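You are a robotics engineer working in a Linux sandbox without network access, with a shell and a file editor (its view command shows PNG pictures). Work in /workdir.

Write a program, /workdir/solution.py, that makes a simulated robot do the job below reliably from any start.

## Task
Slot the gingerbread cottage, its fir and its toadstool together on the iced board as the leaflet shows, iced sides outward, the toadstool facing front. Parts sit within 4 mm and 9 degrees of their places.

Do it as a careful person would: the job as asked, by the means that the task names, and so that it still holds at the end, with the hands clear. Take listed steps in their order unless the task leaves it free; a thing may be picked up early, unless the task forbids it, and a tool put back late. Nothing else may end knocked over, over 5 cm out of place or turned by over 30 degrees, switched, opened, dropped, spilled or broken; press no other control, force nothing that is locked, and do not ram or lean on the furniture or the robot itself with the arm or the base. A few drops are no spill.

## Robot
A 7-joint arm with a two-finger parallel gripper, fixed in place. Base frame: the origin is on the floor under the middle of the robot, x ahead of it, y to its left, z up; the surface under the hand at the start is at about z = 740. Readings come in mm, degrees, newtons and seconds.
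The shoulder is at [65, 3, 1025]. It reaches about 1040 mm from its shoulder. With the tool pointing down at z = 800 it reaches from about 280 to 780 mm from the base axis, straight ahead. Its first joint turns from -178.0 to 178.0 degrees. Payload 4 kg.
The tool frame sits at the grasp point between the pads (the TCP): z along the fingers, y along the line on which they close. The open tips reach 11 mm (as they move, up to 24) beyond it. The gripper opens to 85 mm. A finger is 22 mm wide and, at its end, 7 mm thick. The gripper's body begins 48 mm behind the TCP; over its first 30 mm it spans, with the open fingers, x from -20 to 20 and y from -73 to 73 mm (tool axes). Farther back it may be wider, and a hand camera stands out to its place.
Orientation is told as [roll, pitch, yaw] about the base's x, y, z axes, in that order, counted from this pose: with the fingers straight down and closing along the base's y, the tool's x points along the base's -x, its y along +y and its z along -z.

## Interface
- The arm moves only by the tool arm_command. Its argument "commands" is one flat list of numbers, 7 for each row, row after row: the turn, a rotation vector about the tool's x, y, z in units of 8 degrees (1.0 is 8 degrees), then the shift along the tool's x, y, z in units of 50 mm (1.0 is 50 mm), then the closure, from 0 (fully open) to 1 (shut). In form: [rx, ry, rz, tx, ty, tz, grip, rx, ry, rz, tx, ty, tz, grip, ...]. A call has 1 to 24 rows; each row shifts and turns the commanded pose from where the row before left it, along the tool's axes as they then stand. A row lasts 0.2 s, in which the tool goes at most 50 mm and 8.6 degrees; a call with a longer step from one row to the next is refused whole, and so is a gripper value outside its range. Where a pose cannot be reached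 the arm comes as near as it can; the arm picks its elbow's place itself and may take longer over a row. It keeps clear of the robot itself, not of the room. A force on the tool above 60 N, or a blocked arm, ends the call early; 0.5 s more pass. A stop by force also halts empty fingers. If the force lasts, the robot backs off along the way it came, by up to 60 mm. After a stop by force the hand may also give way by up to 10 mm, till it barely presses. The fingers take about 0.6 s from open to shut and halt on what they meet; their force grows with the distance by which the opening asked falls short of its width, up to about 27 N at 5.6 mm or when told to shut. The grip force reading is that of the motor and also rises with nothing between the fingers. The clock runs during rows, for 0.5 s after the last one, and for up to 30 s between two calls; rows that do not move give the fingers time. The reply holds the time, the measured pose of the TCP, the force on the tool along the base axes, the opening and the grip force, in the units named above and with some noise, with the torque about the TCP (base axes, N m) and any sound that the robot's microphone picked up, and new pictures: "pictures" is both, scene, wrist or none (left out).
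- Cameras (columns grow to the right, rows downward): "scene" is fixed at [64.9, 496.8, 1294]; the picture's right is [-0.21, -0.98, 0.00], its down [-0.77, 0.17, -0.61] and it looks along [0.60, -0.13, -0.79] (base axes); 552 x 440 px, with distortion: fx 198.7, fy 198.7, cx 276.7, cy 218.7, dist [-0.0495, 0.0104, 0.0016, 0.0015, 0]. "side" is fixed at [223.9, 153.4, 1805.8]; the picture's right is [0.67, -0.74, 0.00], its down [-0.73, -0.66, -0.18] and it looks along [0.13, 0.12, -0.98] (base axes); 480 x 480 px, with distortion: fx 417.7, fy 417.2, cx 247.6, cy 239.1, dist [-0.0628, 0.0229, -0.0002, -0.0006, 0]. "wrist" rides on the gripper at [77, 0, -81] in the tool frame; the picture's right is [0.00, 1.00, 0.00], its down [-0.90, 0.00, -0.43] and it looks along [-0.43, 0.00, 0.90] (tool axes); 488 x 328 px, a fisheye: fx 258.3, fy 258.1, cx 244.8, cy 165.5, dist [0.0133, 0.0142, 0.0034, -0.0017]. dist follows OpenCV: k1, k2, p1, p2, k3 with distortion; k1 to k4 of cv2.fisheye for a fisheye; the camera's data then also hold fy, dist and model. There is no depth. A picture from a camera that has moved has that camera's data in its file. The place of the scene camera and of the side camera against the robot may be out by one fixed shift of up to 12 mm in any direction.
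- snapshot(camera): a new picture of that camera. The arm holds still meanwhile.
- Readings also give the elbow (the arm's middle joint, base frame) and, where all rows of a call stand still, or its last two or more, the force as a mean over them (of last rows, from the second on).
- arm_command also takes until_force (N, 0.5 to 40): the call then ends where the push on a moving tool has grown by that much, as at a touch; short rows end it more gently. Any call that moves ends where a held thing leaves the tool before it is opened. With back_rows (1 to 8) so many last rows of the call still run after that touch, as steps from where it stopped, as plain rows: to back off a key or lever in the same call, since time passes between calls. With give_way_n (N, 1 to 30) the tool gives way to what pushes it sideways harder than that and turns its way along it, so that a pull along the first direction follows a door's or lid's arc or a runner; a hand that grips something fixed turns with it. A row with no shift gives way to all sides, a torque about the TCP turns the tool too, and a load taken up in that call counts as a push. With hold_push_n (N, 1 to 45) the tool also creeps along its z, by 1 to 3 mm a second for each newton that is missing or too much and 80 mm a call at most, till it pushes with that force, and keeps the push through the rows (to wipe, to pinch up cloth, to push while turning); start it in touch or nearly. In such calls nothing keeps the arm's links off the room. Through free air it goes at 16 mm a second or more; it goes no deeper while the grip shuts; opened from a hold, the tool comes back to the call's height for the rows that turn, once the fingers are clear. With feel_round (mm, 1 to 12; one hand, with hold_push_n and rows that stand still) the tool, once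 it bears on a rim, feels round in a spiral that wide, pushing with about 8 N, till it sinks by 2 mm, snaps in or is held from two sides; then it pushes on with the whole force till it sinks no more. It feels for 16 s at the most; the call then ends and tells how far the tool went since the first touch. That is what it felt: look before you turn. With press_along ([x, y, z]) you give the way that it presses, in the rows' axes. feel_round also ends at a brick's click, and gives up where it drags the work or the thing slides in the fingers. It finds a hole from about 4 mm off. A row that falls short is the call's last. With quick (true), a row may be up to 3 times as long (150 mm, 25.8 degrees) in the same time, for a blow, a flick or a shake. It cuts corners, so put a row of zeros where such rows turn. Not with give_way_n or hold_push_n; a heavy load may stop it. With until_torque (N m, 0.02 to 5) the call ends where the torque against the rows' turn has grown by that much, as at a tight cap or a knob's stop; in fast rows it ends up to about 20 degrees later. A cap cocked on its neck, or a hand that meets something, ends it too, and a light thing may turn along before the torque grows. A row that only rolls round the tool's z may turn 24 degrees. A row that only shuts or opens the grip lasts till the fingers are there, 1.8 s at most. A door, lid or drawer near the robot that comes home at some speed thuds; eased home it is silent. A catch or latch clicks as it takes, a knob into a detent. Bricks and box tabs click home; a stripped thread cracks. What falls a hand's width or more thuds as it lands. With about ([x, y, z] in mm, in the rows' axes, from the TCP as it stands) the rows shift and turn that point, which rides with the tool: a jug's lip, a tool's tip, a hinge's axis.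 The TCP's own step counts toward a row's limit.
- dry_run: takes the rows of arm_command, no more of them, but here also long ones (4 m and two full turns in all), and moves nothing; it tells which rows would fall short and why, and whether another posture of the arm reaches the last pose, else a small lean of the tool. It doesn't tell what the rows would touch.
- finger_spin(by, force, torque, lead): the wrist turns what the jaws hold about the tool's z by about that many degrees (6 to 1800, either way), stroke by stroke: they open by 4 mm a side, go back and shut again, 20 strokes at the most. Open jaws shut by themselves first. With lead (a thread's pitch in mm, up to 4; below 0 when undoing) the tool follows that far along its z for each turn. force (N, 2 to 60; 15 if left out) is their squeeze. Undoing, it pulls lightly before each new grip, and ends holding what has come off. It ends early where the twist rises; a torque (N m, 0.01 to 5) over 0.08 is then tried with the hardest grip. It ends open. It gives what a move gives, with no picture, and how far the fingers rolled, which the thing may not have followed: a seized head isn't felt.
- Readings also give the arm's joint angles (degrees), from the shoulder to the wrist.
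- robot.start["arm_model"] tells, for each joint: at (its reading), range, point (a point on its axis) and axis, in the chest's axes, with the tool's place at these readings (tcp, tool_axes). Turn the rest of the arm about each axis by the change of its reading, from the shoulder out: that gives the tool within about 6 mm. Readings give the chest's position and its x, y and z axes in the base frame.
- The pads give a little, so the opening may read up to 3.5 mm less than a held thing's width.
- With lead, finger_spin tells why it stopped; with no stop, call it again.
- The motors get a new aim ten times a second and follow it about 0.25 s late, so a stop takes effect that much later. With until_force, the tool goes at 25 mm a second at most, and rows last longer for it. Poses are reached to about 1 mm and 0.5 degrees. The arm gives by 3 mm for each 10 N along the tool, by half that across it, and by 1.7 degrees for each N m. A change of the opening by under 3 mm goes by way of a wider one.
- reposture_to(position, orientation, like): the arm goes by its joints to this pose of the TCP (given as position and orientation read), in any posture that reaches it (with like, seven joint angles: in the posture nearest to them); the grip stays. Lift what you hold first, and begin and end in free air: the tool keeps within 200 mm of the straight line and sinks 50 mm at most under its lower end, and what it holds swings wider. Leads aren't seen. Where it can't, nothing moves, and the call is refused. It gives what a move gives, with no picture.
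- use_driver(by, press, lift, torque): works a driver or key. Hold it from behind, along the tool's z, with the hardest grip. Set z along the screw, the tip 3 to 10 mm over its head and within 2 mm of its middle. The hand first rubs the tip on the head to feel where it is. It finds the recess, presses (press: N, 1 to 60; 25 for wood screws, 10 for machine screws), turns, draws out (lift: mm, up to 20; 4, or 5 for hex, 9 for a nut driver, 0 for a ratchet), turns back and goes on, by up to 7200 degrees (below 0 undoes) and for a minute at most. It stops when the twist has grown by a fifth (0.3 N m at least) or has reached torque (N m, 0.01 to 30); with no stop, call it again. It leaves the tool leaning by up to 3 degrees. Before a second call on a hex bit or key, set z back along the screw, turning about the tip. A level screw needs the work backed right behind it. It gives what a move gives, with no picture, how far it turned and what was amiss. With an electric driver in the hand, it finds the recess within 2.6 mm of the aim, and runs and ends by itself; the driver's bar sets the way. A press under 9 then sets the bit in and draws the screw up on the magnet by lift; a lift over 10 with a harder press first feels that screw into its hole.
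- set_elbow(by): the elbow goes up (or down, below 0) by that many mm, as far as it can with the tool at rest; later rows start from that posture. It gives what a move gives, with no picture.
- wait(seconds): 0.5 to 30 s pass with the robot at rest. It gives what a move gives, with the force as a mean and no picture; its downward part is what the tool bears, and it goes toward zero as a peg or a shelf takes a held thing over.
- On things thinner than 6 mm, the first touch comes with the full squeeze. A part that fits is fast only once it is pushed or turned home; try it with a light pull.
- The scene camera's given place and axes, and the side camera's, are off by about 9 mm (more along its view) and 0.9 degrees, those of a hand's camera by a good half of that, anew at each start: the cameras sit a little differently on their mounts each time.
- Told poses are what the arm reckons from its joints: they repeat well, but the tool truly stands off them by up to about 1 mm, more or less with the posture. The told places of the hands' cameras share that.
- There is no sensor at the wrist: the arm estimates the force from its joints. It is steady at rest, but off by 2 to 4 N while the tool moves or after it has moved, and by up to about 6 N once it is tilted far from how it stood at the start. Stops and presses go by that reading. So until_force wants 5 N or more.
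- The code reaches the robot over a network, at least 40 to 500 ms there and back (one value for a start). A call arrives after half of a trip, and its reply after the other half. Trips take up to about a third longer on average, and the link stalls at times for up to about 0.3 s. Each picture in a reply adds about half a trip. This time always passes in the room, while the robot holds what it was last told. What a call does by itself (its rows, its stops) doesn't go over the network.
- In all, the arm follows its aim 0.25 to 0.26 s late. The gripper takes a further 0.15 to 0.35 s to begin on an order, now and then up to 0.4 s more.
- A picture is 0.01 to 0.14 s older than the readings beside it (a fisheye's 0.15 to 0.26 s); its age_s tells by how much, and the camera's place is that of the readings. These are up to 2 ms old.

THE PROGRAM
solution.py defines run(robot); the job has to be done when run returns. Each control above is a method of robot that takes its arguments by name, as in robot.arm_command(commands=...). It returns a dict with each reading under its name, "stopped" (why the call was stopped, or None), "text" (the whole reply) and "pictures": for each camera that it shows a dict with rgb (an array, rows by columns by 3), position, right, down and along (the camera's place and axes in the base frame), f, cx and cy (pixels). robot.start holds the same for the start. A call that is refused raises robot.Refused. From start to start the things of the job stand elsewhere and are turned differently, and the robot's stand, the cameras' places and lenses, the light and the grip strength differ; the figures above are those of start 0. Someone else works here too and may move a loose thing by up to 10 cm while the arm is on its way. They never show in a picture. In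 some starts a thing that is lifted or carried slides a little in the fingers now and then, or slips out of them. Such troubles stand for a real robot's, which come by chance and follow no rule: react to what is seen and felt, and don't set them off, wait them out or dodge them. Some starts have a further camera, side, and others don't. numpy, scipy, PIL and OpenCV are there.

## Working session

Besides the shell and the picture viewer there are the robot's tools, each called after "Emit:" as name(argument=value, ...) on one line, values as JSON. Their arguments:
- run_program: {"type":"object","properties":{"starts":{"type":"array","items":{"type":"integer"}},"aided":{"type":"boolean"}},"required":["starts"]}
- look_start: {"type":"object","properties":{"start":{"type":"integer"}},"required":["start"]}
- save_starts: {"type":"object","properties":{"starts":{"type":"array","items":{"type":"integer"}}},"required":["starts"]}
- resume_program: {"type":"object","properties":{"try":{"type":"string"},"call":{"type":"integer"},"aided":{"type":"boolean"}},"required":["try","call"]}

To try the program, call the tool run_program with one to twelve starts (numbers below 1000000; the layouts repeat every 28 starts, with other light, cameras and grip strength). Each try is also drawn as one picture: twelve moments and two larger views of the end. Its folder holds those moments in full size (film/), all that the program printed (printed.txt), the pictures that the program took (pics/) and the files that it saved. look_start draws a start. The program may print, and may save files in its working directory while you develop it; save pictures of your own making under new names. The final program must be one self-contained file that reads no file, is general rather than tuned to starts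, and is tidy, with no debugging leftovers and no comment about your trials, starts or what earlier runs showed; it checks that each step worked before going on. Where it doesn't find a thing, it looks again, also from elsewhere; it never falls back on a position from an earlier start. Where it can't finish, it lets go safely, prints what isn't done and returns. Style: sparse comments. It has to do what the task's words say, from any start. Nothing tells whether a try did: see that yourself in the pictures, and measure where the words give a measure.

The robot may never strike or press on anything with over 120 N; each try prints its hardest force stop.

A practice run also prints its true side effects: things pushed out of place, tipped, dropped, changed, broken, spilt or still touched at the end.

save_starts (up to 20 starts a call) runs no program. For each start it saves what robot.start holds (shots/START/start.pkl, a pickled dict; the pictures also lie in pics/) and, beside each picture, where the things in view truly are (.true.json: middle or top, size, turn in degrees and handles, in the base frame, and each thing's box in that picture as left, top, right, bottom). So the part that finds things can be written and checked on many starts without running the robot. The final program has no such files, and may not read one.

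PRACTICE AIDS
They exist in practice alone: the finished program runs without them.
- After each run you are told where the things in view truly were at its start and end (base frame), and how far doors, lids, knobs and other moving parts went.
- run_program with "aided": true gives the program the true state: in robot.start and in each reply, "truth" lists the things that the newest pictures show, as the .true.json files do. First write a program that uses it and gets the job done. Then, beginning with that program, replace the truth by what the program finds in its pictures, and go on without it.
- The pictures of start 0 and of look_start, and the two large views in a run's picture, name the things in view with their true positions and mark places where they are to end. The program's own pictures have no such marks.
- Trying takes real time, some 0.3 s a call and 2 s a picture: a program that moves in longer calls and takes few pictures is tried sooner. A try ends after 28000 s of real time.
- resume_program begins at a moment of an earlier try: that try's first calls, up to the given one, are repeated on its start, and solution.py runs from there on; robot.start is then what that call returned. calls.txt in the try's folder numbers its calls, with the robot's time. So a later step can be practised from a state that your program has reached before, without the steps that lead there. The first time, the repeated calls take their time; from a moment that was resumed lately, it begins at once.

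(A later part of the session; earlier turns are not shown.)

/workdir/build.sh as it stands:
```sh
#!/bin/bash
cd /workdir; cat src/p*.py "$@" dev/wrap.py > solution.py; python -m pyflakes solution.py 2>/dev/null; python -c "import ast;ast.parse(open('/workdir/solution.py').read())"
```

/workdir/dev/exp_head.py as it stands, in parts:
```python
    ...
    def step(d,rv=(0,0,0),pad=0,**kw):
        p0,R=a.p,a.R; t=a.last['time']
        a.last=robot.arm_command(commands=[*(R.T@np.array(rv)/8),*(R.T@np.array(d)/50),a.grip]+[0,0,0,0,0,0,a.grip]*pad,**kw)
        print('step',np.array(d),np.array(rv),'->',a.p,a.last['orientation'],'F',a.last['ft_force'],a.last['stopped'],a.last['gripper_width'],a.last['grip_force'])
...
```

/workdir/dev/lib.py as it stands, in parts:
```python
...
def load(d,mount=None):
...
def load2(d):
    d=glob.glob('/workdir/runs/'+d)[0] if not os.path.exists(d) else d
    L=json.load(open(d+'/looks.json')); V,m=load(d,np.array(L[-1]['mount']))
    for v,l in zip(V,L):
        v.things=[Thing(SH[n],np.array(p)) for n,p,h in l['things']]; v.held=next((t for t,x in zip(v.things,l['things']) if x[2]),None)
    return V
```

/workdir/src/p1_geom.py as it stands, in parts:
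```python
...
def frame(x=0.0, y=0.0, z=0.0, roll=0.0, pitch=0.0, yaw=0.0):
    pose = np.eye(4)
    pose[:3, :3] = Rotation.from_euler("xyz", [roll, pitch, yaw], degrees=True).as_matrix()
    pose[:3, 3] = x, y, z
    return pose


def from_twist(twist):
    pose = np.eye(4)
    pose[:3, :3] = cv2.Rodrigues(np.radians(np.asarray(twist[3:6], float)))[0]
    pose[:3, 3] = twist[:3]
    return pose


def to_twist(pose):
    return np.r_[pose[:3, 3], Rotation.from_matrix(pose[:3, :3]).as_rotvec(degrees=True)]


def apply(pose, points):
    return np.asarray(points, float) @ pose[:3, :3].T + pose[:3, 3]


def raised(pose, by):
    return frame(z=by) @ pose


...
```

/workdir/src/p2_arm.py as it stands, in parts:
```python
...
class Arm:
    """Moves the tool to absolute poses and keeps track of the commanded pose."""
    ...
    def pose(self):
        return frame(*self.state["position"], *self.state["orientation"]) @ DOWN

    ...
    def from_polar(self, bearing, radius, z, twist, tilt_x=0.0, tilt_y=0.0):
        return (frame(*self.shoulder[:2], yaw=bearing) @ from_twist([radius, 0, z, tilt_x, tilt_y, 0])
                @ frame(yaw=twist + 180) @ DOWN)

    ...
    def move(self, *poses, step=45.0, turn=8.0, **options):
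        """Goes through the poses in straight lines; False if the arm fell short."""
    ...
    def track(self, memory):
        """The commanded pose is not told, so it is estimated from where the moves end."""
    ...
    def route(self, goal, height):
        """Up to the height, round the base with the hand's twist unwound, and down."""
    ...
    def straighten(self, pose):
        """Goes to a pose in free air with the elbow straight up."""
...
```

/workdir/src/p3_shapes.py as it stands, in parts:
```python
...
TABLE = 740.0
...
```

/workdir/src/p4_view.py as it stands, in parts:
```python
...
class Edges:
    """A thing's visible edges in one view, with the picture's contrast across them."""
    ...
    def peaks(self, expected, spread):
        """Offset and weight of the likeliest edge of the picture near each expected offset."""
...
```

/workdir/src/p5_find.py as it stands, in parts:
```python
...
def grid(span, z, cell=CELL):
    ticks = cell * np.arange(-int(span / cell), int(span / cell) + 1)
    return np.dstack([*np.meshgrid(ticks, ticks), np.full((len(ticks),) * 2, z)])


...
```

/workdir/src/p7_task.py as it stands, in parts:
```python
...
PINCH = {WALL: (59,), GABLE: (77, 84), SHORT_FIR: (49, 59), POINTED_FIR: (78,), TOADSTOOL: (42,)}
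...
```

View /tmp/m.png

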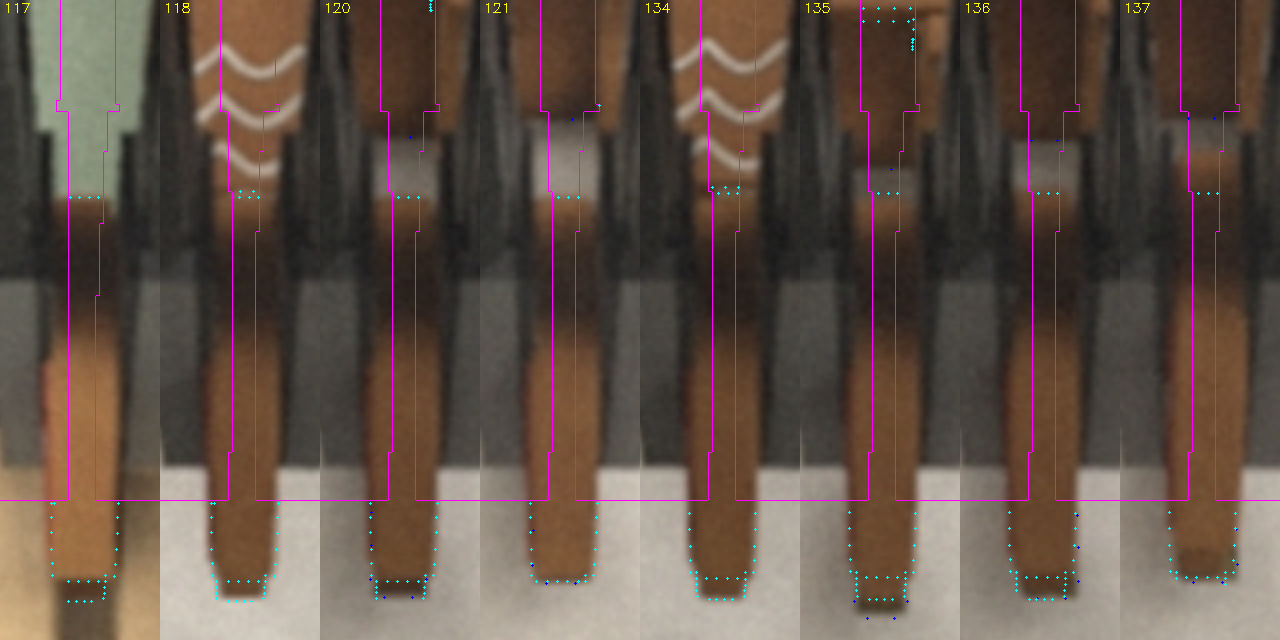

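```bash
cd /workdir; cat > dev/t_land.py <<'E'
import re,glob,sys,numpy as np,collections
np.set_printoptions(precision=2,suppress=True,linewidth=220)
D={'wall':(72,60),'short fir':(62,13),'toadstool':(55,13)}
for d in sorted(sum((glob.glob(f'runs/{p}*') for p in sys.argv[1:]),[])):
    name=None; seq=[]; n=0
    for l in open(d+'/out.txt'):
        s=l.strip()
        if s.startswith('=='): name=s[3:].split(' call')[0]; n=0
        if s.startswith('h '):
            m=re.match(r'h (\S+) \[(.*?)\] (\S+) \[(.*)\]',s); seq.append([float(m[1]),*map(float,m[2].split(',')),*map(float,m[4].split())])
        elif seq and ('BLOCKED' in s or 'RESULT' in s or 'TROUBLE' in s):
            a=np.array(seq); seq=[]; n+=1
            if name in D and n<=3:
                z,h=D[name]; t=a[:,4:]; r=np.radians(t[:,3:])
                ac=t[:,1]-r[:,0]*z; al=t[:,0]+r[:,1]*z; yw=r[:,2]*h
                print(d[5:8],d[14:],name[:5],n,s[0],'dF %.1f'%(a[2,3]-a[0,3]),'across',ac[:3],'along',al[:3],'ends',yw[:2],'z',t[:2,2])
E
python dev/t_land.py 020 022
```

```text
020 1 wall 1 R dF 0.5 across [-0.09 -0.1  -0.14] along [-0.11  0.34  0.25] ends [0.14 0.14] z [-0.09  0.11]
020 1 wall 1 R dF 0.4 across [ 0.07 -0.11  0.29] along [0.08 0.17 0.31] ends [-0.08 -0.08] z [0.78 0.38]
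020 19 wall 1 R dF 0.5 across [-0.18 -0.13 -0.33] along [0.01 0.23 0.14] ends [-0.08 -0.08] z [0.5 0.4]
020 19 wall 1 B dF 3.4 across [0.3  0.93 0.63] along [0.07 0.04 0.14] ends [0.1 0.1] z [ 0.02 -1.47]
020 19 wall 2 B dF 3.5 across [-0.14  0.34  0.53] along [-0.17 -0.2   0.03] ends [-0.06 -0.06] z [-0.01 -1.61]
020 19 wall 3 R dF -0.1 across [-0.23 -0.04 -0.18] along [-0.04  0.19  0.18] ends [0.06 0.06] z [-0.24  0.36]
020 19 short 1 B dF 2.0 across [0.42 0.14 0.39] along [0.38 0.36 0.03] ends [-0.02 -0.02] z [ 0.09 -0.71]
020 19 short 2 R dF 0.1 across [-0.11 -0.09  0.21] along [ 0.28  0.   -0.12] ends [0.07 0.07] z [-0.36 -0.06]
020 19 toads 1 R dF 0.3 across [0.13 0.1  0.19] along [-0.34 -0.05 -0.26] ends [-0. -0.] z [-0.09 -0.09]
020 4 wall 1 R dF -0.6 across [ 0.02  0.04 -0.2 ] along [0.41 0.41 0.38] ends [-0.02 -0.02] z [0.53 1.03]
020 4 wall 1 R dF 0.3 across [0.11 0.13 0.16] along [0.53 0.31 0.45] ends [-0.04 -0.04] z [-0.24  0.46]
020 4 short 1 R dF 1.5 across [-0.17 -0.2   0.33] along [ 0.2   0.06 -0.19] ends [0.02 0.02] z [-0.25 -0.05]
020 4 toads 1 R dF 0.8 across [0.22 0.03 0.44] along [-0.44 -0.32 -0.42] ends [0.01 0.01] z [0.36 0.36]
020 8 wall 1 R dF 0.0 across [ 0.36  0.16 -0.18] along [-0.87 -0.37 -0.58] ends [0.05 0.05] z [0.44 0.24]
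020 8 wall 1 R dF -0.6 across [-0.09 -0.24 -0.37] along [-0.01 -0.15 -0.01] ends [-0.08 -0.08] z [0.43 0.43]
020 8 short 1 R dF 0.2 across [ 0.23 -0.13 -0.27] along [ 0.06 -0.   -0.  ] ends [0. 0.] z [-0.14  0.66]
020 8 toads 1 B dF -0.9 across [0.15 0.5  0.22] along [ 0.35 -0.01  0.28] ends [0.02 0.02] z [-0.17 -0.07]
020 8 toads 2 R dF -0.4 across [ 0.14  0.27 -0.08] along [-0.01 -0.29 -0.5 ] ends [-0.03 -0.03] z [-0.16 -0.26]
022 57 wall 1 B dF 1.4 across [0.2  0.42 0.47] along [-0.14  0.09 -0.04] ends [0.04 0.04] z [ 0.12 -1.38]
022 57 wall 2 R dF 0.3 across [-0.12 -0.17 -0.25] along [-0.61 -0.48 -0.66] ends [-0.07 -0.07] z [-0.05 -0.05]
022 57 wall 1 R dF -1.3 across [-0.3  -0.12 -0.26] along [-0.16 -0.02 -0.07] ends [-0.02 -0.02] z [-0.17 -0.07]
022 57 short 1 R dF 0.0 across [0.15 0.19 0.33] along [0.33 0.53 0.35] ends [0.02 0.02] z [-0.16  0.04]
022 57 toads 1 R dF -2.1 across [ 0.11  0.01 -0.12] along [-0.05  0.22  0.17] ends [-0.02 -0.02] z [-0.66 -0.76]
022 68 wall 1 R dF 1.4 across [-0.49 -0.35 -0.59] along [-0.08 -0.12  0.1 ] ends [-0.13 -0.13] z [0.47 0.47]
022 68 wall 1 R dF 1.6 across [-0.39 -0.12 -0.34] along [-0.08 -0.16 -0.17] ends [0.05 0.05] z [0.36 0.56]
022 68 short 1 B dF 2.2 across [ 0.13  0.01 -0.36] along [0.26 0.63 1.21] ends [0.02 0.02] z [ 0.  -1.8]
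022 68 short 2 B dF 3.2 across [-0.31 -0.34 -0.1 ] along [0.15 0.24 0.64] ends [0.01 0.01] z [ 0.1 -1.8]
022 68 short 3 B dF 3.9 across [0.47 0.39 0.07] along [-0.48  0.03  0.53] ends [0.02 0.02] z [ 0.12 -1.69]
022 68 short 1 R dF 1.4 across [-0.16 -0.02 -0.02] along [0.1  0.06 0.06] ends [-0.05 -0.05] z [0.75 0.75]
022 68 toads 1 R dF -1.7 across [0.29 0.12 0.16] along [0.11 0.01 0.25] ends [0.07 0.07] z [0.25 0.15]
022 69 wall 1 R dF 0.1 across [-0.05 -0.14 -0.28] along [ 0.2  -0.01 -0.  ] ends [-0.1 -0.1] z [0.52 0.52]
022 69 wall 1 R dF -0.5 across [-0.11  0.01 -0.18] along [ 0.1  -0.19  0.17] ends [0.03 0.03] z [-0.7 -0.6]
022 69 short 1 R dF 1.4 across [-0.16  0.04 -0.23] along [0.33 0.24 0.4 ] ends [-0.01 -0.01] z [-0.04 -0.14]
022 69 toads 1 R dF 0.7 across [0.09 0.22 0.16] along [0.26 0.12 0.33] ends [0.05 0.05] z [0.48 0.78]
022 74 wall 1 R dF 1.8 across [-0.18 -0.31 -0.4 ] along [ 0.03  0.18 -0.02] ends [0.14 0.14] z [0.08 0.08]
022 74 wall 1 B dF 3.3 across [-0.59 -0.58 -0.78] along [0.32 0.17 0.26] ends [-0.1 -0.1] z [-0.93 -1.63]
022 74 wall 2 R dF -0.2 across [0.28 0.04 0.4 ] along [ 0.15 -0.04 -0.01] ends [-0.09 -0.09] z [0.08 0.38]
022 74 short 1 R dF -0.2 across [-0.07 -0.16  0.25] along [ 0.29  0.08 -0.09] ends [0.01 0.01] z [-0.56 -0.36]
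022 74 toads 1 B dF -0.5 across [-0.26 -0.18 -0.26] along [-0.1  -0.04 -0.1 ] ends [-0. -0.] z [0.36 0.16]
022 74 toads 2 B dF 0.1 across [0.08 0.66 0.45] along [-0.14 -0.83 -0.74] ends [-0.03 -0.03] z [0.2  0.61]
022 74 toads 3 B dF 0.6 across [0.01 0.03 0.08] along [-0.18 -0.04 -0.26] ends [0. 0.] z [0.86 0.46]
022 77 wall 1 R dF 0.0 across [0.27 0.12 0.26] along [0.15 0.29 0.29] ends [ 0.08 -0.02] z [0.19 0.49]
022 77 wall 1 R dF -0.6 across [-0.09  0.1  -0.03] along [0.35 0.28 0.13] ends [-0.03 -0.03] z [0.72 1.02]
022 77 short 1 R dF 4.0 across [-0.25 -0.46 -0.32] along [-0.02 -0.1   0.02] ends [0.01 0.01] z [-0.12 -0.42]
022 77 toads 1 B dF 0.4 across [-0.12  0.02 -0.25] along [-0.1  -0.09 -0.25] ends [-0.06 -0.06] z [0.01 0.31]
022 77 toads 2 B dF 0.7 across [-0.38 -0.24 -0.32] along [-0.14 -0.14  0.07] ends [0.03 0.03] z [0.52 0.53]
022 77 toads 3 B dF 0.8 across [0.01 0.37 0.37] along [-0.11 -0.16 -0.16] ends [-0.02 -0.02] z [0.83 0.83]
022 77 toads 1 B dF 3.8 across [0.56 0.68 0.58] along [0.41 0.94 0.72] ends [0.06 0.06] z [ 0.26 -0.64]
022 77 toads 2 B dF 3.3 across [0.5  0.96 0.69] along [0.55 0.51 0.35] ends [0.04 0.04] z [ 0.13 -1.87]
022 77 toads 3 R dF 0.3 across [-0.27 -0.34 -0.12] along [ 0.02 -0.05 -0.11] ends [-0.01 -0.01] z [0.38 0.28]
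022 79 wall 1 R dF -0.7 across [ 0.11 -0.1  -0.02] along [-0.56 -0.48 -0.42] ends [0.08 0.08] z [0.53 0.43]
022 79 wall 1 R dF -0.6 across [-0.1  -0.53 -0.18] along [0.26 0.28 0.2 ] ends [0.02 0.02] z [ 0.08 -0.21]
022 79 short 1 B dF 3.4 across [0.39 0.18 0.19] along [0.83 0.91 1.17] ends [0.02 0.02] z [-0.13 -0.43]
022 79 short 2 R dF 0.2 across [ 0.06  0.21 -0.07] along [-0.05  0.08  0.1 ] ends [0.02 0.02] z [0.22 0.62]
022 79 toads 1 R dF 0.6 across [-0.05 -0.13  0.08] along [0.39 0.18 0.24] ends [0.03 0.03] z [0.  0.3]
```

```bash
cd /workdir; cat > dev/e_land.py <<'E'


def run(robot):
    arm = Arm(robot)
    arm.straighten(arm.from_polar(45, 480, TABLE + 350, 90))
    for bearing, radius, twist in ((45, 560, 60), (20, 640, -10)):
        goal = arm.from_polar(bearing, radius, 900, twist)
        arm.track = Arm.track.__get__(arm)
        arm.move(*arm.route(raised(goal, 50), 0))
        arm.track = lambda m: None
        def miss(pose):
            return apply(inv(pose) @ arm.pose, [0, 0, 70]) - [0, 0, 70]
        for rows in (1, 1, 2, 2, 5):
            arm.move(raised(goal, 50))
            M = []
            for h in range(24, -1, -2):
                p = raised(goal, h)
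                arm.move(*[p] * rows)
                M.append(np.r_[miss(p), arm.state['ft_force'][2]])
            print('rows', rows); print(np.array(M).T)
        M = []
        for k in range(12):
            arm.move(goal, goal); M.append(np.r_[miss(goal), arm.state['ft_force'][2]])
        print('still'); print(np.array(M).T)
        M = []
        for k in range(12):
            arm.move(raised(goal, 3), goal, goal); M.append(np.r_[miss(goal), arm.state['ft_force'][2]])
        print('peck'); print(np.array(M).T)
E
./build.sh dev/e_land.py
```

```text
(no output)
```

Emit:
run_program(starts=[77])

```text
start 77: the program ran to its end; ended at 218 s after 191 calls; force stops 0; side effects: none; picture: runs/024_start77/film.png
truly, at the start (base frame, mm): iced cottage board middle [300.0, 430.0, 748.0], turned 131.0 degrees; gingerbread wall middle [39.0, 539.0, 785.0], turned -48.0 degrees; gingerbread gable middle [113.0, 606.0, 799.0], turned -48.0 degrees; gingerbread roof panel middle [453.0, 166.0, 751.0], turned -48.0 degrees; gingerbread wall middle [76.0, 573.0, 785.0], turned -48.0 degrees; gingerbread gable middle [150.0, 640.0, 799.0], turned -48.0 degrees; gingerbread roof panel middle [714.0, 367.0, 751.0], turned -169.0 degrees; wafer roll middle [372.0, 494.0, 760.0], turned -127.0 degrees; toadstool biscuit middle [591.0, 86.0, 779.0], turned -40.0 degrees; short fir biscuit middle [622.0, 124.0, 787.0], turned -40.0 degrees; pointed fir biscuit middle [654.0, 163.0, 795.0], turned -40.0 degrees; long biscuit rack middle [94.0, 589.0, 750.0], turned -48.0 degrees; cottage leaflet middle [513.0, 598.0, 873.0], turned -45.0 degrees
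truly, at the end (base frame, mm): iced cottage board middle [300.0, 430.0, 748.0], turned 131.0 degrees; gingerbread wall middle [39.0, 539.0, 785.0], turned -48.0 degrees; gingerbread gable middle [113.0, 606.0, 799.0], turned -48.0 degrees; gingerbread roof panel middle [453.0, 166.0, 751.0], turned -48.0 degrees; gingerbread wall middle [76.0, 573.0, 785.0], turned -48.0 degrees; gingerbread gable middle [150.0, 640.0, 799.0], turned -48.0 degrees; gingerbread roof panel middle [714.0, 367.0, 751.0], turned -169.0 degrees; wafer roll middle [372.0, 494.0, 760.0], turned -127.0 degrees; toadstool biscuit middle [591.0, 86.0, 779.0], turned -40.0 degrees; short fir biscuit middle [622.0, 124.0, 787.0], turned -40.0 degrees; pointed fir biscuit middle [654.0, 163.0, 795.0], turned -40.0 degrees; short biscuit rack middle [606.0, 105.0, 750.0], turned -40.0 degrees; upper fountain column middle [684.0, -101.0, 779.0], turned -45.0 degrees; fountain basin middle [875.0, -66.0, 760.0], turned -45.0 degrees; cottage leaflet middle [513.0, 598.0, 873.0], turned -45.0 degrees; lower fountain column middle [733.0, -172.0, 787.0], turned -45.0 degrees
```

```bash
cd /workdir; cat runs/024_start77/out.txt
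```

```text
rows 1
[[-0.33 -0.31 -0.41 -0.36 -0.31 -0.46 -0.5  -0.29 -0.55 -0.5  -0.33 -0.48 -0.69]
 [ 0.55  0.46  0.84  0.65  0.46  0.62  0.4   0.77  0.6   0.4   0.55  0.31  0.35]
 [-0.1  -0.2  -0.5  -0.1  -1.2  -0.5  -0.4   0.3  -0.8  -0.7  -0.6  -0.3  -0.4 ]
 [ 0.    1.1   0.7   0.8   0.7   0.5   0.1   0.8   0.6   0.7   0.8   1.2   1.6 ]]
rows 1
[[ 0.16 -0.11  0.11 -0.04 -0.11 -0.19 -0.16 -0.09 -0.04 -0.16 -0.16 -0.12  0.01]
 [-0.14  0.1   0.05  0.22  0.1   0.39  0.29  0.41  0.22  0.29  0.29  0.51  0.44]
 [ 0.1   0.6  -0.3   0.    0.6  -0.7   0.3   0.    0.5   0.3   0.   -0.4   0.2 ]
 [ 0.4   0.7   0.7   0.8   0.9   1.3   0.8   0.7   0.3   0.4   0.2   1.4   1.4 ]]
rows 2
[[-0.57 -0.5  -0.79 -0.43 -0.43 -0.5  -0.75 -0.36 -0.51  0.11 -0.06  0.08 -0.02]
 [ 0.28  0.4   0.33  0.53  0.53  0.4   0.55  0.65  0.82  0.05 -0.1   0.15  0.53]
 [ 0.5  -0.5  -0.6  -0.6  -0.4   0.1  -0.2   0.    0.3  -0.2   0.1   0.1   0.2 ]
 [ 0.7   0.6   0.8   0.5   0.2   0.3   0.3   0.1   0.7   0.2   0.2   1.2   1.7 ]]
rows 2
[[-0.46 -0.36 -0.43 -0.46 -0.6  -0.82 -0.61 -0.55 -0.7   0.04 -0.01 -0.16 -0.01]
 [ 0.62  0.65  0.53  0.62  0.38  0.84  0.79  0.6   0.76 -0.07  0.12  0.29  0.12]
 [ 0.3  -0.1   0.2   0.3   0.3   0.3   0.1   0.3   0.2   0.6  -0.4  -0.2  -0.3 ]
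 [ 0.4   0.    0.8   0.4   1.5   0.5   0.2  -0.2  -0.1   0.5   0.5   0.8   0.9 ]]
rows 5
[[-0.28 -0.36 -0.19 -0.24  0.03 -0.29 -0.32  0.05 -0.07 -0.03 -0.03 -0.26 -0.24]
 [ 0.36  0.65  0.39  0.58  0.75  0.77  0.87  1.07  0.73  0.95  0.95  0.68  0.99]
 [ 0.   -0.1   0.1  -0.2  -0.1  -0.5  -0.2  -0.1  -0.4  -0.5  -0.4  -0.5   0.  ]
 [ 0.7   0.5   0.1  -0.1  -0.1   0.3   0.3   0.7   1.2   1.5   1.8   1.5   1.3 ]]
still
[[-0.24 -0.24 -0.24 -0.24 -0.24 -0.24 -0.24 -0.37 -0.24 -0.24 -0.24 -0.24]
 [ 0.99  0.99  0.99  0.99  0.99  0.99  0.99  1.06  0.99  0.99  0.99  0.99]
 [ 0.    0.    0.    0.    0.    0.    0.    0.    0.    0.    0.    0.  ]
 [ 1.2   0.9   0.6   0.6   0.6   0.8   0.8   0.6   0.6   0.5   0.3   0.2 ]]
peck
[[-0.34 -0.34 -0.23 -0.78 -0.04 -0.22 -0.24 -0.24 -0.34 -0.07 -0.24  0.  ]
 [ 0.96  0.96  1.31 -0.09  0.63  0.89  0.99  0.99  0.96  0.73  0.58  0.85]
 [-0.3   0.3  -0.3  -0.1  -0.7   0.4  -0.1   0.3   0.2  -0.2   0.3  -0.3 ]
 [ 0.8   0.1   1.2   0.4   0.8   1.8   1.    0.8   1.3   1.8   0.8  -0.2 ]]
rows 1
[[ 0.6  -0.05  0.09  0.19 -0.04 -0.11  0.01 -0.01 -0.07 -0.2   0.09  0.03 -0.01]
 [ 0.04 -0.28  0.05  0.07  0.23  0.02 -0.06  0.03 -0.18 -0.    0.05 -0.16  0.03]
 [-0.9  -0.4  -0.8  -0.5  -0.2  -0.5  -0.3  -0.2  -0.2  -0.1  -0.7  -0.3  -0.3 ]
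 [ 0.2   0.7   0.7   0.1   0.6  -0.3   0.8   1.2   1.3   1.    0.9   1.    1.3 ]]
rows 1
[[ 0.43  0.07  0.06 -0.27 -0.24 -0.08  0.38  0.63  0.32  0.4   0.22  0.08  0.26]
 [ 0.42  0.15  0.25  0.39  0.2   0.43  0.71  0.45  0.5   0.61  0.48  0.66  0.79]
 [-0.9  -0.5  -0.   -0.2   0.1  -0.7   0.2  -0.3  -0.   -0.5  -0.   -0.9  -0.7 ]
 [-0.2   0.4   0.    0.4   0.7   0.8   0.8   0.4   0.2   0.5   0.6  -0.3   0.7 ]]
rows 2
[[ 0.01 -0.3  -0.03 -0.2  -0.12 -0.11 -0.11 -0.22 -0.03 -0.06 -0.22 -0.34 -0.22]
 [-0.06 -0.02  0.13 -0.    0.12  0.02  0.02  0.1   0.13  0.33  0.1   0.18  0.1 ]
 [-0.2  -0.1  -0.3  -0.2  -0.   -0.2   0.1   0.1  -0.3  -0.1   0.1   0.1  -0.4 ]
 [ 0.6   0.5   0.    0.8   0.8   0.5   0.7   1.1   1.1   1.7   1.4   1.    1.  ]]
rows 2
[[-0.01  0.15  0.15  0.07  0.29 -0.04  0.02  0.15  0.25  0.25  0.24  0.47  0.25]
 [ 0.64  0.27  0.27  0.15  0.09  0.23  0.45  0.27  0.28  0.28  0.38  0.22  0.28]
 [-0.1  -0.2  -0.3  -0.3  -0.1  -0.2  -0.1   0.2  -0.1  -0.    0.1  -0.   -0.  ]
 [-1.1   0.4   1.    0.7   0.9   1.    0.4   0.1   0.5   1.    0.8   0.2   0.8 ]]
rows 5
[[-0.19 -0.07 -0.09 -0.11  0.01  0.09 -0.01 -0.03  0.22  0.07 -0.09  0.15  0.17]
 [-0.1  -0.18 -0.08  0.02 -0.06  0.05  0.03  0.13 -0.13  0.15 -0.08  0.27  0.17]
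 [-0.4  -0.6  -0.6  -0.7  -0.   -0.3  -0.3  -0.3  -0.5  -0.4  -0.5  -0.3  -0.4 ]
 [-0.1   0.2   0.5   1.    1.3   0.5   0.4   0.7   1.    1.3   0.6   0.4   0.5 ]]
still
[[ 0.17  0.17  0.17  0.17  0.17  0.17  0.17  0.17  0.17  0.17  0.17  0.17]
 [ 0.17  0.17  0.17  0.17  0.17  0.17  0.17  0.17  0.17  0.17  0.17  0.17]
 [-0.4  -0.4  -0.4  -0.4  -0.4  -0.4  -0.4  -0.4  -0.4  -0.4  -0.4  -0.4 ]
 [ 0.3   0.3   0.4   0.3   0.7   0.4   0.7   0.5   0.6   0.5   0.5   0.6 ]]
peck
[[ 0.09  0.21  0.13  0.4   0.34  0.62  0.37  0.07  0.27 -0.03  0.17 -0.12]
 [ 0.05 -0.03 -0.15  0.   -0.21 -0.06  0.2   0.15  0.18  0.13  0.17  0.12]
 [-0.5   0.1  -0.4  -0.3  -0.4  -0.3  -0.5  -0.5  -0.4  -0.5  -0.4  -0.6 ]
 [ 0.7   0.8   0.3   1.    0.4   0.6   0.1   0.5   1.2   0.9   1.    0.6 ]]
cpu 0 pics 0
```

```bash
cd /workdir; cat > dev/e_land.py <<'E'


def run(robot):
    arm = Arm(robot)
    arm.straighten(arm.from_polar(45, 480, TABLE + 350, 90))
    R = {}
    for bearing, radius, twist in ((45, 560, 60), (20, 640, -10), (35, 500, 20), (55, 600, -50), (30, 450, 90), (40, 530, 0)):
        goal = arm.from_polar(bearing, radius, 900, twist)
        arm.move(*arm.route(raised(goal, 50), 0))
        for gain in (0, 0.3, 0.5, 0.8):
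            arm.move(raised(goal, 50) @ frame(y=25), raised(goal, 50))
            M, trim = [], np.zeros(6)
            for h in range(24, -1, -2):
                p = raised(goal, h)
                arm.move(*[p @ from_twist(trim)] * 2)
                trim -= gain * to_twist(inv(p) @ arm.pose)
                M.append(apply(inv(p) @ arm.pose, [0, 0, 70]) - [0, 0, 70])
            R.setdefault(gain, []).append(M)
    for gain, M in R.items():
        M = np.array(M)
        print('gain', gain, 'rms', np.sqrt((M[:, 4:] ** 2).mean((0, 1))), 'by step', np.sqrt((M[:, :, 1] ** 2).mean(0)))
        if gain in (0, 0.5): print(M[:, :, 1])
E
./build.sh dev/e_land.py
```

```text
(no output)
```

Emit:
run_program(starts=[77,19])

```text
start 77: the program ran to its end; ended at 380 s after 343 calls; force stops 0; side effects: none; picture: runs/025_start77/film.png
truly, at the start (base frame, mm): iced cottage board middle [300.0, 430.0, 748.0], turned 131.0 degrees; gingerbread wall middle [39.0, 539.0, 785.0], turned -48.0 degrees; gingerbread gable middle [113.0, 606.0, 799.0], turned -48.0 degrees; gingerbread roof panel middle [453.0, 166.0, 751.0], turned -48.0 degrees; gingerbread wall middle [76.0, 573.0, 785.0], turned -48.0 degrees; gingerbread gable middle [150.0, 640.0, 799.0], turned -48.0 degrees; gingerbread roof panel middle [714.0, 367.0, 751.0], turned -169.0 degrees; wafer roll middle [372.0, 494.0, 760.0], turned -127.0 degrees; toadstool biscuit middle [591.0, 86.0, 779.0], turned -40.0 degrees; short fir biscuit middle [622.0, 124.0, 787.0], turned -40.0 degrees; pointed fir biscuit middle [654.0, 163.0, 795.0], turned -40.0 degrees; long biscuit rack middle [94.0, 589.0, 750.0], turned -48.0 degrees; cottage leaflet middle [513.0, 598.0, 873.0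], turned -45.0 degrees
truly, at the end (base frame, mm): iced cottage board middle [300.0, 430.0, 748.0], turned 131.0 degrees; gingerbread wall middle [39.0, 539.0, 785.0], turned -48.0 degrees; gingerbread gable middle [113.0, 606.0, 799.0], turned -48.0 degrees; gingerbread roof panel middle [453.0, 166.0, 751.0], turned -48.0 degrees; gingerbread wall middle [76.0, 573.0, 785.0], turned -48.0 degrees; gingerbread gable middle [150.0, 640.0, 799.0], turned -48.0 degrees; gingerbread roof panel middle [714.0, 367.0, 751.0], turned -169.0 degrees; wafer roll middle [372.0, 494.0, 760.0], turned -127.0 degrees; toadstool biscuit middle [591.0, 86.0, 779.0], turned -40.0 degrees; short fir biscuit middle [622.0, 124.0, 787.0], turned -40.0 degrees; pointed fir biscuit middle [654.0, 163.0, 795.0], turned -40.0 degrees; cottage leaflet middle [513.0, 598.0, 873.0], turned -45.0 degrees; short biscuit rack middle [606.0, 105.0, 750.0], turned -40.0 degrees

start 19: the program ran to its end; ended at 357 s after 343 calls; force stops 0; side effects: none; picture: runs/025_start19/film.png
truly, at the start (base frame, mm): iced cottage board middle [361.0, 328.0, 748.0], turned -140.0 degrees; gingerbread wall middle [57.0, 482.0, 785.0], turned -45.0 degrees; gingerbread gable middle [127.0, 553.0, 799.0], turned -45.0 degrees; gingerbread roof panel middle [407.0, 134.0, 751.0], turned -43.0 degrees; gingerbread wall middle [92.0, 517.0, 785.0], turned -45.0 degrees; gingerbread gable middle [162.0, 589.0, 799.0], turned -45.0 degrees; gingerbread roof panel middle [545.0, 221.0, 751.0], turned 7.0 degrees; wafer roll middle [523.0, 7.0, 756.0], turned 52.0 degrees; toadstool biscuit middle [610.0, 96.0, 779.0], turned -46.0 degrees; short fir biscuit middle [646.0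, 131.0, 787.0], turned -46.0 degrees; pointed fir biscuit middle [682.0, 166.0, 795.0], turned -46.0 degrees; short biscuit rack middle [628.0, 113.0, 750.0], turned -46.0 degrees
truly, at the end (base frame, mm): iced cottage board middle [361.0, 328.0, 748.0], turned -140.0 degrees; gingerbread wall middle [57.0, 482.0, 785.0], turned -45.0 degrees; gingerbread gable middle [127.0, 553.0, 799.0], turned -45.0 degrees; gingerbread roof panel middle [407.0, 134.0, 751.0], turned -43.0 degrees; gingerbread wall middle [92.0, 517.0, 785.0], turned -45.0 degrees; gingerbread gable middle [162.0, 589.0, 799.0], turned -45.0 degrees; gingerbread roof panel middle [545.0, 221.0, 751.0], turned 7.0 degrees; wafer roll middle [523.0, 7.0, 756.0], turned 52.0 degrees; toadstool biscuit middle [610.0, 96.0, 779.0], turned -46.0 degrees; short fir biscuit middle [646.0, 131.0, 787.0], turned -46.0 degrees; pointed fir biscuit middle [682.0, 166.0, 795.0], turned -46.0 degrees; cottage leaflet middle [532.0, 574.0, 873.0], turned -45.0 degrees; short biscuit rack middle [628.0, 113.0, 750.0], turned -46.0 degrees; long biscuit rack middle [109.0, 535.0, 750.0], turned -45.0 degrees
```

```bash
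cd /workdir; cat runs/025_start*/out.txt
```

```text
gain 0 rms [0.17 0.24 0.32] by step [0.33 0.32 0.39 0.29 0.17 0.26 0.24 0.25 0.28 0.26 0.21 0.23 0.19]
[[-0.03  0.71 -0.78 -0.61 -0.25 -0.44 -0.39 -0.32  0.42  0.44  0.39  0.37  0.27]
 [-0.73 -0.25 -0.38 -0.2  -0.29 -0.22 -0.3  -0.34 -0.29 -0.29 -0.29 -0.14  0.03]
 [ 0.18  0.16  0.34 -0.02  0.09  0.29  0.12  0.32  0.32  0.18  0.12  0.32  0.12]
 [ 0.19  0.    0.09  0.19  0.06  0.17  0.17 -0.12  0.21 -0.12  0.07 -0.01  0.08]
 [-0.06  0.06  0.2  -0.23 -0.1  -0.25 -0.16 -0.2   0.03  0.03 -0.02 -0.01  0.06]
 [ 0.25 -0.1  -0.03  0.02  0.02 -0.01 -0.21 -0.12 -0.26 -0.32 -0.12 -0.26 -0.34]]
gain 0.3 rms [0.38 0.4  0.24] by step [0.2  0.31 0.26 0.13 0.45 0.21 0.41 0.3  0.24 0.29 0.5  0.53 0.51]
gain 0.5 rms [0.4  0.31 0.33] by step [0.23 0.26 0.24 0.34 0.29 0.21 0.38 0.45 0.14 0.3  0.28 0.38 0.23]
[[-0.03  0.04  0.48  0.14 -0.1  -0.29 -0.27  0.22  0.1  -0.06 -0.37  0.1  -0.17]
 [ 0.17 -0.17 -0.11 -0.29  0.24 -0.   -0.    0.06  0.19  0.56 -0.5   0.46 -0.34]
 [ 0.4  -0.01  0.15  0.23  0.35 -0.36 -0.31 -0.62 -0.11 -0.13  0.21 -0.19 -0.27]
 [ 0.03  0.52 -0.18 -0.65 -0.16  0.12  0.82 -0.33  0.04 -0.25  0.16 -0.44 -0.23]
 [-0.32  0.26  0.21  0.15  0.4   0.13 -0.11 -0.72  0.18  0.26  0.04 -0.43 -0.15]
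 [-0.15 -0.15  0.04  0.28  0.35 -0.15 -0.08  0.4  -0.17  0.27  0.11 -0.5  -0.17]]
gain 0.8 rms [0.43 0.43 0.38] by step [0.4  0.24 0.57 0.63 0.42 0.32 0.52 0.38 0.56 0.49 0.36 0.23 0.46]
cpu 1 pics 0
gain 0 rms [0.2  0.41 0.26] by step [0.09 0.29 0.29 0.39 0.4  0.37 0.45 0.47 0.41 0.44 0.37 0.41 0.31]
[[ 0.02  0.24 -0.05  0.17  0.24  0.04  0.02  0.04  0.17  0.04  0.17  0.26  0.02]
 [ 0.09 -0.46 -0.27 -0.27 -0.23 -0.35 -0.35 -0.17 -0.22  0.08  0.04 -0.45 -0.14]
 [ 0.02  0.25  0.3   0.3   0.3   0.38  0.3   0.32  0.1   0.35  0.29  0.13  0.18]
 [-0.16 -0.16 -0.55 -0.62 -0.62 -0.44 -0.33 -0.53 -0.44 -0.53 -0.43 -0.63 -0.44]
 [-0.1  -0.22 -0.18  0.55  0.6   0.58  0.51  0.55  0.67  0.55  0.5   0.36  0.23]
 [-0.06 -0.29  0.04 -0.17 -0.04  0.15 -0.81 -0.79 -0.52 -0.66 -0.52 -0.45 -0.52]]
gain 0.3 rms [0.39 0.31 0.3 ] by step [0.4  0.44 0.53 0.32 0.23 0.22 0.3  0.24 0.29 0.52 0.34 0.28 0.26]
gain 0.5 rms [0.33 0.36 0.37] by step [0.27 0.39 0.31 0.37 0.35 0.32 0.42 0.44 0.38 0.44 0.22 0.25 0.36]
[[-0.02 -0.14  0.07 -0.25  0.37  0.32 -0.35 -0.64  0.77  0.55 -0.38 -0.03 -0.34]
 [-0.16 -0.5  -0.53  0.77  0.72 -0.6  -0.72  0.8  -0.15  0.26  0.18  0.2   0.16]
 [-0.36 -0.5   0.3   0.32  0.02  0.19  0.04  0.2   0.26 -0.68  0.11  0.15  0.13]
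 [ 0.06  0.56 -0.06 -0.22 -0.14  0.04 -0.07 -0.16  0.03 -0.38  0.22  0.22 -0.26]
 [-0.53  0.18  0.32 -0.02  0.27 -0.21  0.29  0.16 -0.07  0.39  0.23  0.52 -0.74]
 [-0.07 -0.22 -0.31 -0.11 -0.02 -0.25  0.58  0.21  0.42  0.12  0.04 -0.06 -0.11]]
gain 0.8 rms [0.39 0.4  0.41] by step [0.36 0.41 0.55 0.31 0.25 0.4  0.58 0.43 0.45 0.41 0.3  0.43 0.26]
cpu 1 pics 0
```

```bash
cd /workdir
cat > dev/t_block.py <<'E'
import re,glob,sys,numpy as np
import matplotlib; matplotlib.use('Agg'); import matplotlib.pyplot as P
fig,ax=P.subplots(1,2,figsize=(13,6))
C={'wall':'r','gable':'m','short fir':'g','pointed fir':'c','toadstool':'b'}
for d in sorted(sum((glob.glob(f'runs/{p}*') for p in sys.argv[1:]),[])):
    name=None; seq=[]
    for l in open(d+'/out.txt'):
        s=l.strip()
        if s.startswith('=='): name=s[3:].split(' call')[0]
        if s.startswith('h '):
            m=re.match(r'h (\S+) \[(.*?)\] (\S+) \[(.*)\]',s); seq.append([float(m[1]),*map(float,m[2].split(',')),*map(float,m[4].split())])
        elif seq and ('BLOCKED' in s or 'RESULT' in s or 'TROUBLE' in s):
            a=np.array(seq); seq=[]
            if name in C:
                ax[0].plot(a[-1,3]-a[0,3],-a[-1,6],C[name]+('x' if s[0]=='B' else '.'))
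                ax[1].plot(a[-2:,3].mean()-a[0,3],-a[-2:,6].mean(),C[name]+('x' if s[0]=='B' else '.'))
for a in ax: a.grid()
P.savefig('/tmp/m.png',dpi=80)
E
python dev/t_block.py 020 022
```

```text
Traceback (most recent call last):
  File "/workdir/dev/t_block.py", line 2, in <module>
    import matplotlib; matplotlib.use('Agg'); import matplotlib.pyplot as P
    ^^^^^^^^^^^^^^^^^
ModuleNotFoundError: No module named 'matplotlib'
```

View /tmp/m.png

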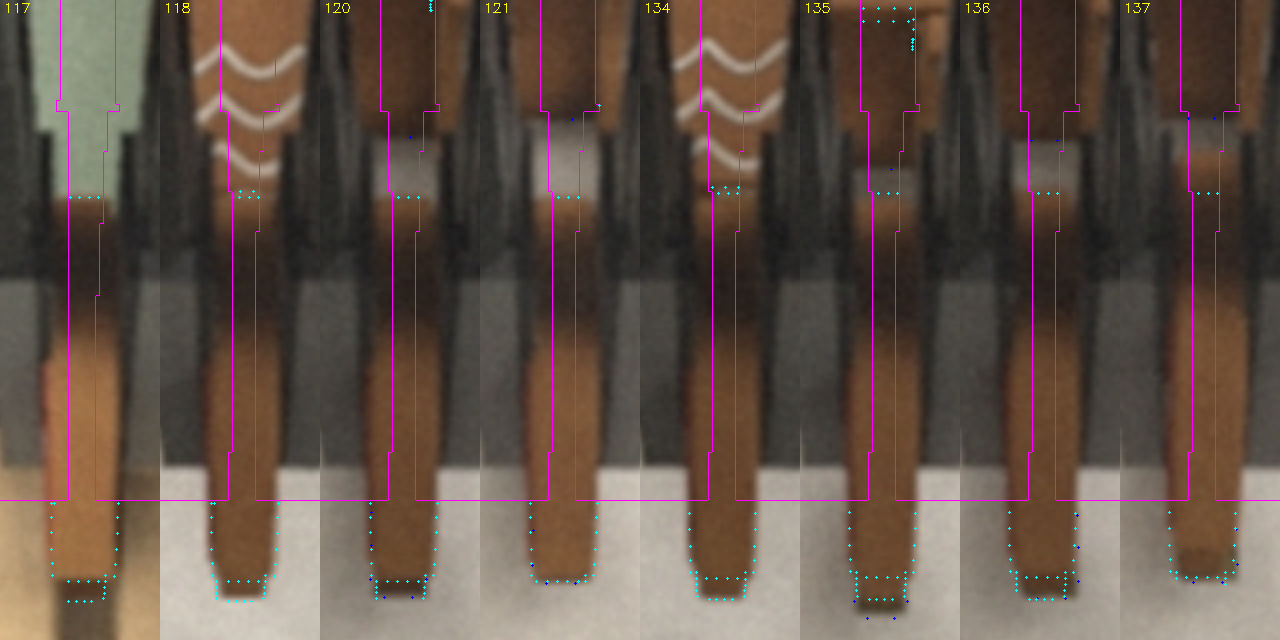

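```bash
cd /workdir; cat > dev/t_block.py <<'E'
import re,glob,sys,numpy as np
C={'wall':'r','gable':'m','short fir':'g','pointed fir':'c','toadstool':'b'}; R={'B':[],'R':[]}
for d in sorted(sum((glob.glob(f'runs/{p}*') for p in sys.argv[1:]),[])):
    name=None; seq=[]
    for l in open(d+'/out.txt'):
        s=l.strip()
        if s.startswith('=='): name=s[3:].split(' call')[0]
        if s.startswith('h '):
            m=re.match(r'h (\S+) \[(.*?)\] (\S+) \[(.*)\]',s); seq.append([float(m[1]),*map(float,m[2].split(',')),*map(float,m[4].split())])
        elif seq and ('BLOCKED' in s or 'RESULT' in s):
            a=np.array(seq); seq=[]
            if name in C: R[s[0]].append((round(-a[-2:,6].mean(),1),round(a[-2:,3].mean()-a[0,3],1),name[0]))
for k,v in R.items(): print(k,len(v),' '.join('%s:%.1f/%.1f'%(n,z,f) for z,f,n in sorted(v,reverse=True)[:45]))
E
python dev/t_block.py 020 022
```

```text
B 32 s:2.5/3.1 t:2.3/3.1 s:2.3/2.4 s:2.2/5.5 t:2.2/4.5 s:2.1/4.2 s:2.1/3.6 s:2.1/3.3 t:2.1/3.0 t:2.1/3.0 s:2.1/2.2 s:2.0/2.9 s:2.0/2.8 t:1.9/3.2 t:1.8/3.0 w:1.6/3.2 w:1.5/3.6 w:1.4/3.0 t:1.4/2.8 s:1.1/4.1 w:1.0/1.5 s:0.7/1.9 t:0.2/0.0 t:0.1/0.5 t:0.1/-0.5 t:-0.1/0.2 t:-0.1/-0.1 t:-0.4/0.7 t:-0.5/1.6 t:-0.5/0.7 t:-0.5/0.4 t:-0.8/0.5
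R 67 w:0.7/0.1 g:0.5/-0.6 s:0.4/2.0 w:0.4/1.3 g:0.4/0.6 g:0.4/0.4 g:0.4/0.3 g:0.4/0.3 s:0.4/0.2 g:0.4/0.2 s:0.4/-0.1 g:0.4/-0.6 p:0.3/-0.4 w:0.2/1.4 g:0.2/1.3 s:0.2/1.0 p:0.2/0.3 w:0.2/0.2 g:0.2/0.2 g:0.2/0.0 w:0.2/-0.2 g:0.2/-0.3 g:0.2/-0.4 g:0.2/-0.6 p:0.1/1.6 p:0.1/-0.7 t:0.1/-1.1 t:0.1/-2.0 w:-0.0/1.6 w:0.0/0.7 g:0.0/0.6 g:0.0/0.6 g:-0.0/0.5 t:0.0/0.1 g:-0.0/0.0 w:-0.0/-0.1 p:0.0/-0.3 w:0.0/-0.4 w:0.0/-0.5 p:-0.1/1.2 t:-0.1/0.2 s:-0.1/0.1 t:-0.1/-0.2 s:-0.1/-0.2 g:-0.1/-0.4
```

```bash
cd /workdir/dev; export OMP_NUM_THREADS=1; cat > t_across.py <<'E'
from lib import *
# centre of the held plate's silhouette, as tool y (mm) near the foot
for d in sorted(sum((glob.glob(f'/workdir/runs/{p}*') for p in sys.argv[1:]),[])):
    if not json.load(open(d+'/looks.json')): continue
    V=load2(d); o=[]
    for k,v in enumerate(V):
        if v.held is None or v.held.shape not in PINCH or V[k-1].held is None or V[k-2].held is not None: continue
        p=v.held; e=Edges(p,v,[],4); off,w=e.peaks(np.zeros(len(e.local)),1.0)
        T=apply(inv(v.tool)@p.pose,e.local); dist=norm(apply(p.pose,e.local)-v.pose[:3,3],axis=1)
        mm=off*e.normal[:,0]*dist/258
        r=[np.median(mm[(T[:,1]*s>3.3)&(w>.5)&(abs(e.normal[:,0])>.9)]) for s in(-1,1)]
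        ice=np.sign((inv(v.tool)@p.pose)[1,2])
        o.append('%s%s %.2f(%.2f)'%(p.shape.name[0],'+' if ice>0 else '-',np.mean(r),r[1]-r[0]))
    print(d[14:],*o,sep=' | ')
E
python t_across.py 020 022 2>/dev/null
```

```text
020_start1 | w- 0.19(-0.47) | w+ 0.37(-0.25) | g- 0.09(-0.31) | g+ 0.29(-0.17)
020_start19 | w- 0.03(-0.54) | w- 0.07(-0.46) | g- -0.27(0.27) | g+ 0.28(-0.27) | s- 0.01(0.57) | p+ 0.06(0.65) | t- -0.19(-0.36)
020_start4 | w- -0.01(-0.32) | w+ 0.01(-0.37) | g- -0.01(-0.02) | g- -0.08(0.08) | s- 0.05(0.20) | p+ 0.02(0.46) | t+ -0.10(-0.44)
020_start8 | w- 0.06(-0.08) | w+ 0.18(0.07) | g- 0.07(-0.11) | g- 0.11(-0.14) | s- 0.05(0.50) | p+ -0.18(0.38) | t+ 0.28(0.55)
022_start57 | w+ 0.28(-0.36) | w- 0.26(-0.31) | g+ 0.33(-0.09) | g- -0.11(0.44) | s- 0.19(0.47) | p- -0.14(0.63) | t- 0.13(-0.21)
022_start68 | w+ 0.29(-0.52) | w- 0.29(-0.40) | g+ 0.43(-0.27) | g- 0.12(0.27) | s+ 0.22(0.59) | s+ 0.14(0.58) | p- 0.35(0.63) | t+ 0.24(-0.51)
022_start69 | w- 0.17(-0.30) | w- 0.23(-0.32) | g- 0.01(0.22) | g+ 0.16(0.03) | s- 0.22(0.51) | p+ 0.07(0.87) | t- 0.04(0.08)
022_start74 | w- 0.27(-0.23) | w- 0.28(-0.10) | g- 0.13(0.15) | g+ 0.39(-0.15) | s+ 0.37(0.68) | p+ 0.28(0.31) | t+ 0.57(0.19)
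022_start77 | w- -0.03(-0.42) | w+ 0.06(-0.34) | g- -0.04(-0.14) | g- -0.03(-0.17) | s+ -0.07(0.45) | p- -0.13(0.63) | t+ 0.06(-0.14) | t+ 0.14(-0.11)
022_start79 | w- -0.16(-0.37) | w- -0.23(-0.31) | g+ -0.09(-0.18) | g- -0.22(-0.14) | s+ -0.02(0.67) | p- -0.16(0.43) | t+ 0.13(-0.02)
```

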